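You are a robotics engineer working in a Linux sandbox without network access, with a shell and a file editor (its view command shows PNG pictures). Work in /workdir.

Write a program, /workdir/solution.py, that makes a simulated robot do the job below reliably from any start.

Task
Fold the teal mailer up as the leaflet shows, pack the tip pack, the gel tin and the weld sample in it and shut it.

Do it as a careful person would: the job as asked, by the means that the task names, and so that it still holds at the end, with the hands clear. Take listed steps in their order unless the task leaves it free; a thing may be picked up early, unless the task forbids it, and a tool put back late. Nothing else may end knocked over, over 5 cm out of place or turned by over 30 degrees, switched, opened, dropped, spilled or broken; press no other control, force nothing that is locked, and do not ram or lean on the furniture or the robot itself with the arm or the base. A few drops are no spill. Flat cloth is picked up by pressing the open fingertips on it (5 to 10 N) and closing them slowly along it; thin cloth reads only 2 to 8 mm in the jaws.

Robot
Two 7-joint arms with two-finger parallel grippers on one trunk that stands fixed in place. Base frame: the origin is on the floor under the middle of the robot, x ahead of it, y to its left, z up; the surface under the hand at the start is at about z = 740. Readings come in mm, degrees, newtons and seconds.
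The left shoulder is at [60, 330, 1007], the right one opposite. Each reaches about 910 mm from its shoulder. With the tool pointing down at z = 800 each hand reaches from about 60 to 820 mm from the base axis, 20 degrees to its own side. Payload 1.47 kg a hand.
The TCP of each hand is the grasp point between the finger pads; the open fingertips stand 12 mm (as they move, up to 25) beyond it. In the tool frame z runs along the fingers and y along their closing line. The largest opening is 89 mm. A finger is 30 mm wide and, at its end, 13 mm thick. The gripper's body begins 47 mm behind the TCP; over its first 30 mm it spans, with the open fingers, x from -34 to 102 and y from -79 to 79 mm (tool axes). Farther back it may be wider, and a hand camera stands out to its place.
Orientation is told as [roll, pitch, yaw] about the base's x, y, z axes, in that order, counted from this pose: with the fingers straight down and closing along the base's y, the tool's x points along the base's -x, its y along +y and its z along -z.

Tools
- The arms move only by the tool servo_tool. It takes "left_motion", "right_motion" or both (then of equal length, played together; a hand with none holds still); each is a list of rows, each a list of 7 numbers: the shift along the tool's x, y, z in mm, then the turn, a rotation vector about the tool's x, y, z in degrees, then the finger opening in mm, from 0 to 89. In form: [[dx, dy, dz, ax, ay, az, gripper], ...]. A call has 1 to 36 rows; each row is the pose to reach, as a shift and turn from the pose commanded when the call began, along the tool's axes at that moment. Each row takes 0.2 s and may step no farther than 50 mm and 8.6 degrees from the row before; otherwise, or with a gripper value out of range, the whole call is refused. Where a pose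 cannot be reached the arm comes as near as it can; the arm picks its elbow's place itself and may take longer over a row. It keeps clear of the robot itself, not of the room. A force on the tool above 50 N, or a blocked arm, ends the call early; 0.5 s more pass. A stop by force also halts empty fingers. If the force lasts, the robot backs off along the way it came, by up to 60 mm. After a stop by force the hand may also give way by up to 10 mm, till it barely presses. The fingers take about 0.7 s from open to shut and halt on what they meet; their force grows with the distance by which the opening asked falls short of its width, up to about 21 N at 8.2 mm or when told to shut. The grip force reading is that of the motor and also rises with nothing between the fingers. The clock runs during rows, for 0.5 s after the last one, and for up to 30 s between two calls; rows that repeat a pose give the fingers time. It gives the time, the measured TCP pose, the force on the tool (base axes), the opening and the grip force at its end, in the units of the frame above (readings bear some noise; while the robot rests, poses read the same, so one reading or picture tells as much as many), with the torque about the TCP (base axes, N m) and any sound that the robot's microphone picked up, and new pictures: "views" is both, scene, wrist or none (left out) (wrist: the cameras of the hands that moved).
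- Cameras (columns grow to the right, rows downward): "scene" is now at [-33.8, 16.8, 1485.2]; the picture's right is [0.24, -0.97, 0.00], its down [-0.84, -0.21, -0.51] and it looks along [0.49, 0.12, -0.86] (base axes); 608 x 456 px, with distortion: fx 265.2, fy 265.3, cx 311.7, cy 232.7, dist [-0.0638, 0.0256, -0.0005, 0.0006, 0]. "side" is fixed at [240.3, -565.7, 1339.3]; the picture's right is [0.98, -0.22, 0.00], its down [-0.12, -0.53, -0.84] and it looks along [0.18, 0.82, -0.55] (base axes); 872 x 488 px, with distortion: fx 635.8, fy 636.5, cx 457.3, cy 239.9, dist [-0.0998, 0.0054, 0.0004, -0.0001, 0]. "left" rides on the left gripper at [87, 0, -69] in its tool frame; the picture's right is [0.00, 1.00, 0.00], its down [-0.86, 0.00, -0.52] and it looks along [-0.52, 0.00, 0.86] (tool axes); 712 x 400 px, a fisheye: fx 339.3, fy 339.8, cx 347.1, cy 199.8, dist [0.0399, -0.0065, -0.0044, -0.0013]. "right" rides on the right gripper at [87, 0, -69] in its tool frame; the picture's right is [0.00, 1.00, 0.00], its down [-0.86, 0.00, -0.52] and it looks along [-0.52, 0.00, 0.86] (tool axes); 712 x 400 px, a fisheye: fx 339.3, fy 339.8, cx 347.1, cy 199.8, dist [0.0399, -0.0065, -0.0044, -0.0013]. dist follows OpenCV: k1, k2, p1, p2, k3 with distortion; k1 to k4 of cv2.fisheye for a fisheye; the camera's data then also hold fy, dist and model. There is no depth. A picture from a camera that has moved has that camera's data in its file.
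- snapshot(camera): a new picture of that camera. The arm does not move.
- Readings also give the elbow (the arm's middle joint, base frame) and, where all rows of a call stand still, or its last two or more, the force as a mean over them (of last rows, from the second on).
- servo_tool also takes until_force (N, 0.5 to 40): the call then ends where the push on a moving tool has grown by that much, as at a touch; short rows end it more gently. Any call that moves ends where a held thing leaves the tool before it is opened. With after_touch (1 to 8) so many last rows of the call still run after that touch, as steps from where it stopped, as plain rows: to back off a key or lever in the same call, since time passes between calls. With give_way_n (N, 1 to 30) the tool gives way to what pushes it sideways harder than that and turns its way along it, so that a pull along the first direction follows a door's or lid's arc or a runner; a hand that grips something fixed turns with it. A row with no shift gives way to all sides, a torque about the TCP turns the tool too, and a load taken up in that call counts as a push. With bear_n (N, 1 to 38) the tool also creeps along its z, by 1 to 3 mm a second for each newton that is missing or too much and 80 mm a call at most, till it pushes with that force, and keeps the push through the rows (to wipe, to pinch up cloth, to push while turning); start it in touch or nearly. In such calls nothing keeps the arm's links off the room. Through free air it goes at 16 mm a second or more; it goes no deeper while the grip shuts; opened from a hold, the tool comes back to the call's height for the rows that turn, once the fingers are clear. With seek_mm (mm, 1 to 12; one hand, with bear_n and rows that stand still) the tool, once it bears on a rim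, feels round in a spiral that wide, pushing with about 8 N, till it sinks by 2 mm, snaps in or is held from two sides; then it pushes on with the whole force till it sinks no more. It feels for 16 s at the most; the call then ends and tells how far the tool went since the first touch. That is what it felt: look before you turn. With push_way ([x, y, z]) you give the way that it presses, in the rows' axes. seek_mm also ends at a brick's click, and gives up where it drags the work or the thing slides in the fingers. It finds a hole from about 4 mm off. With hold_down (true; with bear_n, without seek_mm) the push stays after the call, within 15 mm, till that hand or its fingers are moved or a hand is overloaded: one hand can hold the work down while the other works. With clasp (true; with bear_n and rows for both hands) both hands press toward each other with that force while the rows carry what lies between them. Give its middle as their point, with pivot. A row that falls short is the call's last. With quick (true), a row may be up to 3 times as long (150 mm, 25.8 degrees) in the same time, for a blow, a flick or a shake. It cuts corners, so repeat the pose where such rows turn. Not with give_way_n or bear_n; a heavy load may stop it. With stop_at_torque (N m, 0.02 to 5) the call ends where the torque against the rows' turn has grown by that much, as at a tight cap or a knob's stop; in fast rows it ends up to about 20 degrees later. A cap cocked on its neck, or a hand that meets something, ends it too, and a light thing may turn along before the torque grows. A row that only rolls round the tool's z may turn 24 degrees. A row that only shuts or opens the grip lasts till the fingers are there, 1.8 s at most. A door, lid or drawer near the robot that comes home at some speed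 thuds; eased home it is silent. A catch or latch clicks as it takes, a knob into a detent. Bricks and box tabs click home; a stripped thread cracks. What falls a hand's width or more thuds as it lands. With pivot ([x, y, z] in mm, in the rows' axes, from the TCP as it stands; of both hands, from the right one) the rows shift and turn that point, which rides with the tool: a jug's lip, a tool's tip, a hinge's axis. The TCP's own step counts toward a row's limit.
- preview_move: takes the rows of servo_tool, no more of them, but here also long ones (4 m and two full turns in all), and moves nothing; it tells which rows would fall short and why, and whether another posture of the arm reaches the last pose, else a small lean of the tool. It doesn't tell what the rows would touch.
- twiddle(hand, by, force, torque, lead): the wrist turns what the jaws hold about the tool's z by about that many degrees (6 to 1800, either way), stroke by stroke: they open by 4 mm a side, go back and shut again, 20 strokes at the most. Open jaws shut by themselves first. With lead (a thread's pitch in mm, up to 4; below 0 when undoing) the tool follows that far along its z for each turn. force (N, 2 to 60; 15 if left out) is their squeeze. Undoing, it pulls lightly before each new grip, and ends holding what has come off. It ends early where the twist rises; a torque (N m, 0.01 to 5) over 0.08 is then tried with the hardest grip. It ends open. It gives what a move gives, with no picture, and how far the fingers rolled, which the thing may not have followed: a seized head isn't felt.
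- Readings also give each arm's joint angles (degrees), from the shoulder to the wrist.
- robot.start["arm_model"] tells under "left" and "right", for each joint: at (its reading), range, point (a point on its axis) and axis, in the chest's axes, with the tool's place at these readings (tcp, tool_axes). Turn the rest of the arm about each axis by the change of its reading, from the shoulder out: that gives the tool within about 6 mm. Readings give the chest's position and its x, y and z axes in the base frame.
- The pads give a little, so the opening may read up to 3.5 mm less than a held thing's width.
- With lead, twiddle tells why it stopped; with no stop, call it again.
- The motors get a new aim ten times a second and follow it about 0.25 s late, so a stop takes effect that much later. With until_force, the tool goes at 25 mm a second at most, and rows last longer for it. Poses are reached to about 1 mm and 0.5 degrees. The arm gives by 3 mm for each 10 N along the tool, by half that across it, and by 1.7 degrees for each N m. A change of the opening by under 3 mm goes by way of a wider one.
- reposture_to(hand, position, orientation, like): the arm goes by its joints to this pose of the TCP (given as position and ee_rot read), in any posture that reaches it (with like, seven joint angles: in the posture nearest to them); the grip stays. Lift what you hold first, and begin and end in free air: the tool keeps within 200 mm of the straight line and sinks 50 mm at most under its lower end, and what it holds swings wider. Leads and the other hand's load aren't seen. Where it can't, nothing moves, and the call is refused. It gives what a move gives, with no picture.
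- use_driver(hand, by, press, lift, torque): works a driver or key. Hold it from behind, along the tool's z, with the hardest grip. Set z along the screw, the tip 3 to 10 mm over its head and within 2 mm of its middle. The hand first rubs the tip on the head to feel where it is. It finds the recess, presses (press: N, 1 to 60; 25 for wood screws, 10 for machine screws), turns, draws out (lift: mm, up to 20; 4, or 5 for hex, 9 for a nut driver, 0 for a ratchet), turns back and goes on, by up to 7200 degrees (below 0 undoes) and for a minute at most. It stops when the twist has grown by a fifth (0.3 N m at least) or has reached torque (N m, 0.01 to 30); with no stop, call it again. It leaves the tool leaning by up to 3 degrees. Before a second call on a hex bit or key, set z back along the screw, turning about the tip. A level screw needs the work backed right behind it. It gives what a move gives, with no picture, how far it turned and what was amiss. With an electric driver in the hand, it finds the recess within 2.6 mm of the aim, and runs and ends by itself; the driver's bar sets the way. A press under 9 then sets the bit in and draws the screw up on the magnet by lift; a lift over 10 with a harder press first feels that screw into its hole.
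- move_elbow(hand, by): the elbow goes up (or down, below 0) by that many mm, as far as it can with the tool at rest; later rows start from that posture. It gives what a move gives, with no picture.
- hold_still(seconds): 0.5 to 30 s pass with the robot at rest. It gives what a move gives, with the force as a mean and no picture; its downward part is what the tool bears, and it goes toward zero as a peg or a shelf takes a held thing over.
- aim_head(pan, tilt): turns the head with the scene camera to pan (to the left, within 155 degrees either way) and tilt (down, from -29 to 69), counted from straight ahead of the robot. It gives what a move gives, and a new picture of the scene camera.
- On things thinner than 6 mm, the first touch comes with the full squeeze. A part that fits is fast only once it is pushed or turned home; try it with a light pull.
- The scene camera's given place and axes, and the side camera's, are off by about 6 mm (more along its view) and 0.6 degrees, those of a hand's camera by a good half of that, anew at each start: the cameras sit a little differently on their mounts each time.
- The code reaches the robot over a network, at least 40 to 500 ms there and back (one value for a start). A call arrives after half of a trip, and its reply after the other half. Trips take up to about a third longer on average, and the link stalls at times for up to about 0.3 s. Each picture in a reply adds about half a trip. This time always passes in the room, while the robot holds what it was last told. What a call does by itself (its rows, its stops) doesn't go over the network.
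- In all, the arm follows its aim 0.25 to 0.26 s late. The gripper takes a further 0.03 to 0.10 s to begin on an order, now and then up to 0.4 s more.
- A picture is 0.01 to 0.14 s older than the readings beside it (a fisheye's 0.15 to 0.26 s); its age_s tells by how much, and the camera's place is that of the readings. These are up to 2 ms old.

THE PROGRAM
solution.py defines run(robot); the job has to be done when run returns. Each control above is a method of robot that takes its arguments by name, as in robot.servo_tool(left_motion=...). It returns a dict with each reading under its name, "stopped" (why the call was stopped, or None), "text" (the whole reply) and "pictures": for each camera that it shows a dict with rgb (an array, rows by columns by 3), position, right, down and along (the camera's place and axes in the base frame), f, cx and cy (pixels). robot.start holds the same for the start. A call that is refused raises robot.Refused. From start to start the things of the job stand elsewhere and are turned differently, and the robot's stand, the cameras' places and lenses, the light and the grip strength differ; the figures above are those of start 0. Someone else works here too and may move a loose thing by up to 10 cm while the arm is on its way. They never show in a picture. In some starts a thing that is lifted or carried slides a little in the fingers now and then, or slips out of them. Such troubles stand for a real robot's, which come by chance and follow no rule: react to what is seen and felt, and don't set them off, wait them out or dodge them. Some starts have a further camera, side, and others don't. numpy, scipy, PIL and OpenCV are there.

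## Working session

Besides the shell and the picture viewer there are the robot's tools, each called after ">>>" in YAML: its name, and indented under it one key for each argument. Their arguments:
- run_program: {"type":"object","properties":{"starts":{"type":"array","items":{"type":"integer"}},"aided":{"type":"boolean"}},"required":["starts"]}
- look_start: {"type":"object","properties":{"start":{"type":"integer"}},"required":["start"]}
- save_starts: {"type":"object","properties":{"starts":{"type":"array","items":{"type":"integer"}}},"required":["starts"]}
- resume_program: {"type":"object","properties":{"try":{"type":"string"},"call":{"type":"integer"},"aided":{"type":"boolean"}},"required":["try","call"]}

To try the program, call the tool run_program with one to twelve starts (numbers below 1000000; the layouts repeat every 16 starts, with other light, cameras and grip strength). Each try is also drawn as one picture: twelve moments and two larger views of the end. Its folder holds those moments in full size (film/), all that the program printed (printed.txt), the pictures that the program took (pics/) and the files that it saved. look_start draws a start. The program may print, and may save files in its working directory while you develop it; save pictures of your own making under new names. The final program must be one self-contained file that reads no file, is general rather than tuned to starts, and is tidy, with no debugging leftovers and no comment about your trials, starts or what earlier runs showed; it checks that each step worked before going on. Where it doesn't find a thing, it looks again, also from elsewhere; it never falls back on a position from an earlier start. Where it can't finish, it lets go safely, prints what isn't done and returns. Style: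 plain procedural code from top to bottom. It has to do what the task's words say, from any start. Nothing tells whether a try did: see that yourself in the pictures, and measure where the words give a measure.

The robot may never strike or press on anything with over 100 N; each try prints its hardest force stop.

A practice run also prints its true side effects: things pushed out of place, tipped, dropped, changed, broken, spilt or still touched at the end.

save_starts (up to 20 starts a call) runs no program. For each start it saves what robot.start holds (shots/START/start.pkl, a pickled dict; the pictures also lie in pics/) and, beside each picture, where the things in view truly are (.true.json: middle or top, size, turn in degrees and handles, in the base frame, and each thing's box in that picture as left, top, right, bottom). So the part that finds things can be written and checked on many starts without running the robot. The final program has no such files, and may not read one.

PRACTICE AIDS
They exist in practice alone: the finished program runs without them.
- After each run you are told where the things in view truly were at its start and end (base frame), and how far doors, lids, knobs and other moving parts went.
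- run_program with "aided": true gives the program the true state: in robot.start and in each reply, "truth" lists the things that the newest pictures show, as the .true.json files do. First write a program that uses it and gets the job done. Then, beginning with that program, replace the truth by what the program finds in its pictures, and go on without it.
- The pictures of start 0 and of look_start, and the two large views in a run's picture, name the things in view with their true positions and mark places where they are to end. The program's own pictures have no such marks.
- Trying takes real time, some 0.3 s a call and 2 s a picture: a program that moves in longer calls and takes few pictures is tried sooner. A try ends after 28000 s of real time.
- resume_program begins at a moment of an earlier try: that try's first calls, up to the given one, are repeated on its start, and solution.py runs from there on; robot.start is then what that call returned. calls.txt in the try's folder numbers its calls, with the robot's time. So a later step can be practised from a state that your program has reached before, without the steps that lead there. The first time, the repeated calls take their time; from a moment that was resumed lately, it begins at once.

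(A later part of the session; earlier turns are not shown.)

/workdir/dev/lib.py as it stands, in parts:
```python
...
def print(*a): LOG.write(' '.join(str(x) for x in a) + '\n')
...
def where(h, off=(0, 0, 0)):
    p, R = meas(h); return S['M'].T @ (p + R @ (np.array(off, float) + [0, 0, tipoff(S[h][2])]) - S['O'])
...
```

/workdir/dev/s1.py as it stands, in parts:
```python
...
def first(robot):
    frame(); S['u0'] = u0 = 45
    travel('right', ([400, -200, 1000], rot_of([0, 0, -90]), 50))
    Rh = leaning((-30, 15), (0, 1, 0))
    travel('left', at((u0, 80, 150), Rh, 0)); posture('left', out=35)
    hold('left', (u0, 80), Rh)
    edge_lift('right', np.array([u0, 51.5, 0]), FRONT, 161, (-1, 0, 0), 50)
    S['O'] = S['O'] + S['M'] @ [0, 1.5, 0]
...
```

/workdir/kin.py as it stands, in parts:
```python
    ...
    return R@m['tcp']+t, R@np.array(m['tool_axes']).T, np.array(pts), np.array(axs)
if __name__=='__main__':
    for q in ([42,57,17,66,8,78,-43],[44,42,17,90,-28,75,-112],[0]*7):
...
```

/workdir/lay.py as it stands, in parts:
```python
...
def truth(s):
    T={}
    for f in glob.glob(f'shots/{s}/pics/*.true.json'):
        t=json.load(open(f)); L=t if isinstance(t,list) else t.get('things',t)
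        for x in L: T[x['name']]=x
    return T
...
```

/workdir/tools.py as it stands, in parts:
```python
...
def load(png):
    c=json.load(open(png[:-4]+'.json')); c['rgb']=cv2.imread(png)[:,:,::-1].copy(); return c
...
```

View /workdir/tmp/a.png

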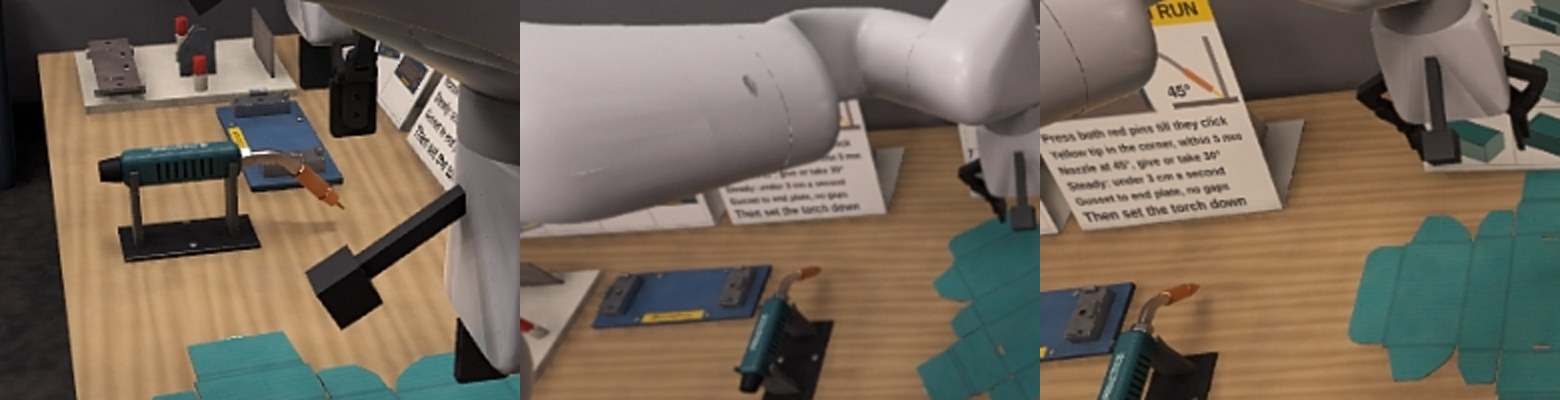

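```bash
cd /workdir && grep -l "drag err" runs/*/log.txt runs/*/printed.txt 2>/dev/null | head; grep -h "drag" runs/*/log.txt runs/*/printed.txt 2>/dev/null | cut -c1-170 | head -30; python3 -c "
import pickle,numpy as np
for s in range(16):
    st=pickle.load(open(f'shots/{s}/start.pkl','rb')); print(s,np.round(st['left_position']),np.round(st['right_position']),st['chest position'],st['head pan, tilt'],list(st['pictures']),[ (p['rgb'].shape[:2],round(p['f'])) for p in st['pictures'].values()][:2])
print(st['arm_model']['left']['range']); print([k for k in st])"
```

```text
runs/012_start4/log.txt
runs/013_start3/log.txt
dragged left tip [  3.4 109.9   3.7] F [ 0.7 -0.   1.9] q [  24   13    4  141   -2   25 -124] stopped in row 4 ( 
dragged left tip [ 1.6 23.6  2.7] F [-1.3  3.6  9.1] q [  25    1   11  156   -1   23 -143]  
drag err [-101.   13.    0.] -29.0
dragged left tip [-30.4 -32.9   0.1] F [3.2 2.1 3.9] q [  22    8   10  150   -4   21 -144]  
drag err [-49.  14.   0.] -17.0
dragged left tip [-25.5 -33.1   0.3] F [ 0.4  3.  11.1] q [  21    3   15  158   -3   19 -148]  
drag err [2. 9. 0.] -7.0
dragged left tip [-3.9 31.5  2.4] F [ 2.9 -0.2  9.2] q [  18    5   17  155   -2   20 -146]  
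drag err [2. 5. 0.] -6.0
dragged left tip [-3.8 28.4  2.8] F [ 0.9 -0.6 10.9] q [  16    4   18  156   -3   20 -144]  
drag err [2. 5. 0.] -6.0
dragged left tip [-3.  29.1  2.5] F [ 1.4 -0.3 10.1] q [  15    4   20  156   -4   20 -144]  
drag err [2. 4. 0.] -5.0
dragged left tip [-2.6 26.5  2.5] F [ 1.7 -1.6 11. ] q [  14    4   21  156   -4   20 -142]  
drag err [1. 3. 0.] -5.0
dragged left tip [-0.9 27.5  2.7] F [ 0.4 -0.9 11.3] q [  12    5   22  155   -5   20 -142]  
drag err [1. 3. 0.] -4.0
dragged left tip [-1.8 25.3  2.9] F [ 1.5 -0.3  8.2] q [  11    4   24  156   -5   20 -142]  
drag err [-57.  -1.   0.] 37.0
dragged left tip [ 24.6 -35.3  -0.4] F [-2.5  3.1 10.3] q [ 125  -56  -99  144  -75   58 -106]  
drag err [ -6. -13.   0.] 24.0
dragged left tip [ 6.  24.4  1. ] F [-1.7  1.6 12.3] q [ 127  -55 -101  142  -74   57  -94]  
drag err [ -1. -11.   0.] 22.0
dragged left tip [ 1.3 29.2  1.6] F [-1.2  0.5 10.6] q [ 128  -54 -101  141  -72   57  -93]  
drag err [  0. -11.   0.] 21.0
dragged left tip [ 1.  31.7  1.8] F [-2.9 -0.9 12.3] q [ 127  -54 -101  141  -72   56  -93]  
drag err [  3. -10.   0.] 20.0
dragged left tip [-2.1 34.5  2.1] F [-3.1  1.2 11. ] q [ 127  -53 -101  141  -72   56  -94]  
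drag err [ 4. -9.  0.] 20.0
dragged left tip [-2.7 33.8  1.5] F [-2.4 -0.1 10.7] q [ 127  -53 -102  141  -72   55  -94]  
0 [ 442.  274. 1033.] [460. -50. 974.] [-0.1, 0.0, 1006.9] [13.8, 59.4] ['scene', 'right', 'left', 'side'] [((456, 608), 265), ((400, 712), 339)]
1 [ 446.  123. 1028.] [ 494. -272. 1009.] [-0.1, 0.1, 1006.8] [-7.9, 58.9] ['scene', 'right', 'left', 'side'] [((456, 608), 321), ((400, 712), 339)]
2 [ 427.  179. 1008.] [ 426. -181. 1018.] [0.1, 0.1, 1007.0] [-5.0, 60.8] ['scene', 'right', 'left', 'side'] [((456, 608), 288), ((400, 712), 339)]
3 [437. 152. 993.] [ 417. -200. 1054.] [-0.1, -0.1, 1007.0] [-6.2, 58.0] ['scene', 'right', 'left', 'side'] [((456, 608), 312), ((400, 712), 339)]
4 [453.  95. 979.] [ 595. -293.  981.] [0.1, -0.1, 1007.1] [-5.0, 56.3] ['scene', 'right', 'left', 'side'] [((456, 608), 258), ((400, 712), 339)]
5 [ 372.  276. 1082.] [ 449. -110. 1004.] [0.1, 0.0, 1007.0] [12.5, 56.9] ['scene', 'right', 'left', 'side'] [((456, 608), 280), ((400, 712), 339)]
6 [ 387.  254. 1060.] [ 450. -107. 1022.] [-0.0, -0.2, 1007.1] [14.0, 61.4] ['scene', 'right', 'left', 'side'] [((456, 608), 243), ((400, 712), 339)]
7 [ 446.  294. 1039.] [ 446. -121. 1029.] [-0.1, -0.0, 1006.9] [9.9, 55.7] ['scene', 'right', 'left', 'side'] [((456, 608), 308), ((400, 712), 339)]
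8 [ 418.  332. 1014.] [ 455.  -85. 1050.] [0.0, -0.1, 1007.0] [19.2, 55.8] ['scene', 'right', 'left', 'side'] [((456, 608), 339), ((400, 712), 339)]
9 [ 454.  379. 1021.] [ 387.  -60. 1050.] [-0.1, 0.2, 1007.0] [14.0, 62.0] ['scene', 'right', 'left', 'side'] [((456, 608), 241), ((400, 712), 339)]
10 [591. 204. 985.] [ 563. -275.  998.] [-0.0, -0.1, 1007.1] [7.6, 50.2] ['scene', 'right', 'left', 'side'] [((456, 608), 254), ((400, 712), 339)]
11 [ 424.  186. 1050.] [ 586. -268.  972.] [-0.1, -0.0, 1006.9] [10.3, 64.8] ['scene', 'right', 'left', 'side'] [((456, 608), 266), ((400, 712), 339)]
12 [483. 226. 981.] [ 472. -132. 1017.] [0.4, -0.1, 1007.0] [2.0, 59.6] ['scene', 'right', 'left', 'side'] [((456, 608), 285), ((400, 712), 339)]
13 [ 382.  357. 1075.] [ 384.  -80. 1082.] [-0.0, -0.1, 1007.2] [20.0, 63.0] ['scene', 'right', 'left', 'side'] [((456, 608), 282), ((400, 712), 339)]
14 [540. 322. 978.] [ 442. -138. 1002.] [-0.2, -0.0, 1007.0] [11.7, 59.6] ['scene', 'right', 'left', 'side'] [((456, 608), 314), ((400, 712), 339)]
15 [450. 456. 984.] [ 390.  -33. 1049.] [0.1, 0.0, 1006.9] [20.1, 59.2] ['scene', 'right', 'left', 'side'] [((456, 608), 295), ((400, 712), 339)]
[[-175.0, 175.0], [-116.0, 118.0], [-175.0, 175.0], [-3.0, 181.0], [-175.0, 175.0], [-95.0, 178.0], [-175.0, 175.0]]
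['stopped', 'text', 'clock', 'left_position', 'left_ee_rot', 'left_contact_force', 'left_ft_torque', 'left_grip_width', 'left_grip_force', 'left_joint angles', 'left_elbow', 'right_position', 'right_ee_rot', 'right_contact_force', 'right_ft_torque', 'right_grip_width', 'right_grip_force', 'right_joint angles', 'right_elbow', 'chest position', 'chest axes', 'head pan, tilt', 'pictures', 'arm_model']
```

```bash
cd /workdir && mkdir -p src && cat > src/a_model.py <<'EOF'
"""Fold the teal mailer, pack the three samples into it and shut it.

Lengths are in mm and angles in degrees. The mailer's frame stands on the bench under the middle
of the base panel: u runs to its right, v from the front wall toward the lid, z up.
"""
import re

import cv2
import numpy as np
from scipy.optimize import least_squares
from scipy.spatial.transform import Rotation

UP = np.array([0., 0., 1.])
FRONT = np.array([0., -1., 0.])
HANDS = ('left', 'right')
SIDE = {'left': -1, 'right': 1}
OTHER = {'left': 'right', 'right': 'left'}
CARD = 2.7

# What the program knows at the moment: the last reply, the commanded pose of each hand
# (TCP, axes, opening), the mailer's pose and fold angles, and the cameras' mount errors.
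now = {}


class Failed(Exception):
    """A step that cannot be finished."""


def require(good, trouble):
    if not good:
        raise Failed(trouble)


# ---------------------------------------------------------------- geometry

def turn(axis, angle):
    x, y, z = np.asarray(axis, float) / np.linalg.norm(axis)
    cross = np.array([[0, -z, y], [z, 0, -x], [-y, x, 0]])
    return np.eye(3) + np.sin(np.radians(angle)) * cross + (1 - np.cos(np.radians(angle))) * cross @ cross


def wrap(angle):
    return (angle + 180) % 360 - 180


def bearing(vector):
    return np.degrees(np.arctan2(vector[1], vector[0]))


def polar(hinge, flat, angle, radius):
    """The point at this radius from a hinge, raised by the angle from the direction `flat`."""
    a = np.radians(angle)
    return np.asarray(hinge, float) + radius * (np.cos(a) * np.asarray(flat, float) + np.sin(a) * UP)


def mirrored(half):
    return half + [(-u, v) for u, v in half[::-1] if u]


def blank_panels():
    """name: (parent, direction away from the hinge, hinge's distance, outline), parents first."""
    panels = {
        'base': (None, None, 0, mirrored([(93.2, -51.5), (93.2, 51.5)])),
        'front wall': ('base', (0, -1, 0), 51.5,
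                       mirrored([(90, -51.5), (90, -109.5), (10, -109.5), (7, -102.5), (0, -99.5)])),
        'back wall': ('base', (0, 1, 0), 51.5, mirrored([(90, 51.5), (90, 109.4)])),
        'lid': ('back wall', (0, 1, 0), 109.4, mirrored([(82, 109.4), (82, 209)])),
        'tuck flap': ('lid', (0, 1, 0), 209, mirrored([(78, 209), (78, 242), (73, 255), (60, 260)]))}
    ear = np.array([(90, 55), (138, 55), (138, 92), (112, 106), (90, 107)])
    for side, s in SIDE.items():
        for name, parent, hinge, outline in (
                ('front ear', 'front wall', 90, ear * [1, -1]),
                ('back ear', 'back wall', 90, ear),
                ('outer wall', 'base', 93.2, [(93.2, -52), (151, -52), (151, 52), (93.2, 52)]),
                ('wall top', f'{side} outer wall', 151, [(151, -50), (158, -50), (158, 50), (151, 50)]),
                ('inner wall', f'{side} wall top', 158, [(158, -48.5), (215, -45.5), (215, 45.5), (158, 48.5)]),
                ('lid wing', 'lid', 82, [(82, 110), (100, 117), (113, 129), (131.5, 153), (131.5, 185), (82, 202)])):
            panels[f'{side} {name}'] = (parent, (s, 0, 0), hinge, np.array(outline) * [s, 1])
    return panels


PANELS = blank_panels()


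def edge_samples(spacing=5.):
    """Points along all panels' edges in the flat blank: panel number, place, outward direction."""
    owner, places, outward = [], [], []
    for number, (_, _, _, outline) in enumerate(PANELS.values()):
        corners = np.column_stack([outline, np.zeros(len(outline))])
        sense = np.sign(cv2.contourArea(np.float32(outline), True))
        for a, b in zip(corners, np.roll(corners, -1, 0)):
            length = np.linalg.norm(b - a)
            for t in np.arange(spacing / 2, length - 1, spacing):
                owner.append(number)
                places.append(a + (b - a) * t / length)
                outward.append(sense * np.cross(b - a, UP) / length)
    return np.array(owner), np.array(places), np.array(outward)


EDGE_OWNER, EDGE_PLACE, EDGE_OUT = edge_samples()


def folded_edges(state):
    """The edge samples in the base frame: places, outward directions and their panels' normals."""
    frames = {'base': (turn(UP, state['yaw']), np.array([state['x'], state['y'], now['bench'] + CARD / 2]))}
    for name, (parent, away, hinge, _) in list(PANELS.items())[1:]:
        axes, origin = frames[parent]
        fold, pivot = turn((away[1], -away[0], 0), state[name]), np.array(away) * hinge
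        frames[name] = (axes @ fold, origin + axes @ (pivot - fold @ pivot))
    axes = np.array([f[0] for f in frames.values()])[EDGE_OWNER]
    origins = np.array([f[1] for f in frames.values()])[EDGE_OWNER]
    return (np.einsum('nij,nj->ni', axes, EDGE_PLACE) + origins,
            np.einsum('nij,nj->ni', axes, EDGE_OUT), axes[:, :, 2])


EOF
cat > src/b_vision.py <<'EOF'
# ---------------------------------------------------------------- pictures

def view_of(camera, picture):
    """A picture with its `teal` map: +1 on the mailer, -1 on wood and cut edges, 0 on greys."""
    rgb = cv2.GaussianBlur(np.float32(picture['rgb']), (0, 0), 0.8)
    red, green = rgb[..., 0], rgb[..., 1]
    hue = (green - red) / (green + red + 16)
    wood = min(np.percentile(hue[red >= np.percentile(red, 70)], 30), -0.06)
    teal = np.clip(hue / 0.12 - 0.3, 0, 1) - np.clip(2.5 * hue / wood - 1, 0, 1)
    return dict(picture, camera=camera, smooth=rgb, teal=np.float32(teal), tint=green - red)


def camera_frame(view, mount=None):
    mount = now['mount'][view['camera']] if mount is None else mount
    axes = np.column_stack([view['right'], view['down'], view['along']])
    return view['position'] + axes @ mount[:3], axes @ Rotation.from_rotvec(mount[3:], degrees=True).as_matrix()


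def project(view, points, mount=None):
    """Pixels of base-frame points; those outside the lens's field land far off the picture."""
    eye, axes = camera_frame(view, mount)
    x, y, z = np.moveaxis((points - eye) @ axes, -1, 0)
    k = view['dist']
    radius = np.hypot(x, y) + 1e-9
    off_axis = np.arctan2(radius, z)
    if view['model'] == 'fisheye':
        scale = off_axis * np.polyval([k[3], k[2], k[1], k[0], 1], off_axis ** 2) / radius
        a, b = x * scale, y * scale
    else:
        x, y = x / np.maximum(z, 1), y / np.maximum(z, 1)
        r2 = x * x + y * y
        scale = np.polyval([k[4], k[1], k[0], 1], r2)
        a = x * scale + 2 * k[2] * x * y + k[3] * (r2 + 2 * x * x)
        b = y * scale + 2 * k[3] * x * y + k[2] * (r2 + 2 * y * y)
    pixels = np.stack([view['f'] * a + view['cx'], view['fy'] * b + view['cy']], -1)
    return np.where(off_axis[..., None] < 1.15, pixels, -999.)


def sample(image, pixels):
    return cv2.remap(image, np.float32(pixels), None, cv2.INTER_LINEAR)


def seen_edges(view, edges, mount=None):
    """Pixels of the edges of the faces that the camera sees, and outward normals in the picture."""
    places, outward, normals = edges
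    facing = np.sign(np.sum((view['position'] - places) * normals, -1, keepdims=True))
    places = places + normals * facing * CARD / 2
    pixels, beyond, along = project(view, np.array([places, places + outward, places + np.cross(outward, normals)]), mount)
    across = (along - pixels)[..., ::-1] * [1, -1]
    across *= np.sign(np.sum(across * (beyond - pixels), -1, keepdims=True))
    return pixels, across / (np.linalg.norm(across, axis=-1, keepdims=True) + 1e-9)


def edge_hits(view, edges, reach=2.):
    """For each edge sample, how clearly teal lies this many pixels inside it and brown outside."""
    pixels, across = seen_edges(view, edges)
    pixels, across = np.atleast_2d(pixels[..., 0]), across
    return pixels


EOF
echo
```

```text
(no output)
```

```bash
cd /workdir && python3 - <<'EOF'
s=open('src/b_vision.py').read()
s=s[:s.index('def edge_hits')]+'''def edge_hits(views, state):
    """For each edge sample, how clearly the views show teal just inside it and brown just outside."""
    edges, hits = folded_edges(state), 0
    for view in views:
        pixels, across = seen_edges(view, edges)
        teal = sample(view['teal'], pixels[:, None] + np.array([-2., -4.5, 2., 4.5])[:, None] * across[:, None])
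        hits = hits + np.mean(np.clip(teal[:, :2], 0, 1) * np.clip(-teal[:, 2:], 0, 1), 1)
    return hits


def nearest_edges(view, edges, reach):
    """The samples that have a teal-to-brown edge within reach, those edges' pixels and their normals."""
    pixels, across = seen_edges(view, edges)
    steps = np.arange(-reach - 3., reach + 4)
    lines = pixels[:, None] + steps[:, None] * across[:, None]
    teal, tint = sample(view['teal'], lines), sample(view['tint'], lines)
    drop = tint[:, :-1] - tint[:, 1:]
    is_edge = ((teal[:, :-5] > 0.5) & (teal[:, 5:] < -0.5)
               & (drop[:, 2:-2] >= drop[:, 1:-3]) & (drop[:, 2:-2] > drop[:, 3:-1]))
    found = np.flatnonzero(is_edge.any(1))
    window = np.argmin(np.where(is_edge[found], abs(steps[2:-3] + 0.5), 99), 1)[:, None] + np.arange(5)
    weights = np.maximum(drop[found[:, None], window], 1e-3)
    offset = np.sum(weights * (steps[window] + 0.5), 1) / weights.sum(1)
    return found, pixels[found] + offset[:, None] * across[found], across[found]


def refine(views, state, free, reaches=(10, 6, 4, 3), cameras=()):
    """Fit the free values of the state, and the mount errors of the given cameras, to the edges seen."""
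    state, prior = dict(state), np.array([state[name] for name in free] + [0.] * 6 * len(cameras))
    stiffness = np.array([0.3 if name in POSE else 0.15 for name in free] + [.5, .5, .5, 4, 4, 4] * len(cameras))
    for reach in reaches:
        edges = folded_edges(state)
        matches = [nearest_edges(view, edges, reach) for view in views]

        def misfit(values):
            edges = folded_edges({**state, **dict(zip(free, values))})
            mounts = dict(zip(cameras, values[len(free):].reshape(-1, 6)))
            errors = []
            for view, (found, pixels, across) in zip(views, matches):
                placed = seen_edges(view, [part[found] for part in edges], mounts.get(view['camera']))[0]
                errors.append(np.sum((placed - pixels) * across, 1))
            errors = np.concatenate(errors)
            return np.r_[errors / np.sqrt(1 + abs(errors) * 5 / reach + (errors * 2 / reach) ** 2), (values - prior) * stiffness]

        guess = np.concatenate([[state[name] for name in free], *(now['mount'][camera] for camera in cameras)])
        values = least_squares(misfit, guess, max_nfev=8).x
        state.update(zip(free, values))
        now['mount'].update(zip(cameras, values[len(free):].reshape(-1, 6)))
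    return state


def search_pose(views, state, span, spin):
    """The pose within span mm and spin degrees of the state's at which its outline fits best."""
    places, outward, _ = (part[::4] for part in folded_edges(state))
    middle = np.array([state['x'], state['y'], 0])
    grid = np.arange(-span, span + 1., 10)
    shifts = np.stack(np.meshgrid(grid, grid, [0]), -1).reshape(-1, 1, 3)
    best = (-1, state)
    for angle in np.arange(-spin, spin + 1., 5):
        inner, outer = ((places + d * outward - middle) @ turn(UP, angle).T + middle + shifts for d in (-9, 9))
        score = sum(np.sum(np.clip(sample(view['teal'], project(view, inner)), 0, 1)
                           * np.clip(-sample(view['teal'], project(view, outer)), 0, 1), 1) for view in views)
        dx, dy, _ = shifts[score.argmax(), 0]
        if score.max() > best[0]:
            best = (score.max(), dict(state, x=state['x'] + dx, y=state['y'] + dy, yaw=wrap(state['yaw'] + angle)))
    return best[1]


'''
s=s.replace("# ---------------------------------------------------------------- pictures\n","# ---------------------------------------------------------------- pictures\n\nPOSE = ('x', 'y', 'yaw')\n\n")
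open('src/b_vision.py','w').write(s)
EOF
cat > v1.py <<'EOF'
import pickle,lay,time,sys
exec(open('src/a_model.py').read()+open('src/b_vision.py').read())
np.set_printoptions(precision=1,suppress=True,linewidth=200)
def draw(view,state,k=1.5):
    im=cv2.resize(view['rgb'][:,:,::-1],None,fx=k,fy=k,interpolation=cv2.INTER_CUBIC); px=seen_edges(view,folded_edges(state))[0]; hit=edge_hits([view],state)
    for p,h in zip(px,hit): cv2.circle(im,tuple(int(x) for x in (p+.5)*k),1,(0,255,255) if h>.3 else (255,0,255),-1)
    return im
if __name__=='__main__':
  for s in range(16):
    st=pickle.load(open(f'shots/{s}/start.pkl','rb')); T=lay.truth(s)['teal mailer']; now['bench']=740.; now['mount']={c:np.zeros(6) for c in st['pictures']}
    V={c:view_of(c,p) for c,p in st['pictures'].items()}; t0=time.time()
    state={n:0. for n in PANELS}|dict(x=T['centre'][0]+40,y=T['centre'][1]-30,yaw=0.)
    a=search_pose([V['scene']],state,100,180); t1=time.time(); out=[]
    for c in ('scene','left','right','side'):
        b=refine([V[c]],a,POSE,(16,10,6,4,3)); out.append((np.array([b['x']-T['centre'][0],b['y']-T['centre'][1],wrap(b['yaw']-T['yaw'])]),int(edge_hits([V[c]],b).sum())))
    print(s,*out,round(t1-t0,1),round(time.time()-t1,1))
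    if s==0: cv2.imwrite('tmp/a.png',draw(V['left'],refine([V['left']],a,POSE),2))
EOF
python3 v1.py
```

```text
0 (array([-6.8, -9.3,  0.2]), 269) (array([-0.7,  0.7, -0. ]), 192) (array([-4.6,  3. ,  0.5]), 113) (array([4.4, 1.9, 0.1]), 233) 3.0 1.3
1 (array([-5.2, -5.5, -0.3]), 251) (array([-6.3,  1.5, -0.3]), 148) (array([-5.7, -1.6, -0. ]), 110) (array([-1.6,  0.2,  0.2]), 222) 2.7 1.3
2 (array([ 2.3, 13.8,  0.6]), 289) (array([-0.1, -5. , -0.3]), 192) (array([-0.4, -0.4,  0. ]), 173) (array([-1. ,  3.2,  0.1]), 280) 2.2 1.0
3 (array([-1.8,  1.4, -0.1]), 216) (array([-1.7, -4.8, -0.6]), 210) (array([ 4.5, -2.8, -0.2]), 216) (array([13.3,  4.6, -0.2]), 252) 2.2 1.1
4 (array([-3.6, -0.5,  0.3]), 268) (array([-0.8,  2.1,  0.7]), 174) (array([2.6, 5.9, 0.6]), 83) (array([ 6.2, -4.9,  0.1]), 210) 2.2 1.1
5 (array([-2.9,  7. ,  0.6]), 284) (array([-3.3,  3.2,  0.6]), 250) (array([0.7, 3.2, 0.5]), 248) (array([-1. , -3.7,  0.4]), 272) 2.1 1.0
6 (array([ 0.6, -7.2, -0.5]), 284) (array([-4.2, -2.5,  0. ]), 215) (array([-3.7, -3.4, -0.1]), 180) (array([-6.5,  2.4, -0.5]), 288) 2.3 1.0
7 (array([ 3.3, 11.1, -0.7]), 290) (array([-5.4,  5.4, -0.7]), 150) (array([-0.1, -3.4, -0.6]), 276) (array([ 0.5, -0.6, -0.2]), 236) 2.5 1.3
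8 (array([-1.1,  7.7,  0.4]), 224) (array([-5.2,  1.2,  0.7]), 182) (array([0.1, 6.1, 0.6]), 129) (array([-1.9,  2.3,  0.6]), 239) 2.1 1.0
9 (array([11. , -6.5,  0.2]), 235) (array([ 0.4, -3. ,  0.3]), 171) (array([ 1.8, -1. , -0.2]), 208) (array([-6.8, -3.3,  0.2]), 263) 2.4 1.5
10 (array([2.9, 5.9, 0.8]), 261) (array([ 2.4, -0.8, -0.3]), 61) (array([-0.3,  6.9, -0.9]), 82) (array([-10.7,  10.7,  -0.5]), 255) 2.8 1.3
11 (array([10.9,  2.9,  0.2]), 271) (array([2.4, 1.9, 0.1]), 150) (array([-0.2, -0.5,  0.2]), 83) (array([ 1.5, -7.3, -0. ]), 228) 2.4 1.8
12 (array([-2.5, -1.5,  0.4]), 268) (array([-2.5, -2.6,  0.1]), 168) (array([ 0.2, -3.9,  0.4]), 199) (array([ 0.2, -1.8, -0.1]), 253) 2.5 1.1
13 (array([11.8, 11.3,  1.2]), 225) (array([0.1, 0.9, 0.1]), 197) (array([-4.5,  1.3,  0.3]), 169) (array([-5.4, -0.9,  0. ]), 286) 2.2 1.2
14 (array([ 6.4, 14. ,  0.5]), 281) (array([-0.6,  1.9,  0.4]), 154) (array([-8.7,  0.3,  0.5]), 168) (array([4.4, 1.1, 0.1]), 282) 2.3 1.0
15 (array([ 6.7,  2.7, -0.6]), 237) (array([-7.3,  5.2, -0.3]), 156) (array([-3.1, -3.2, -0.2]), 229) (array([ 0.1,  4.7, -0.1]), 206) 2.1 1.1
```

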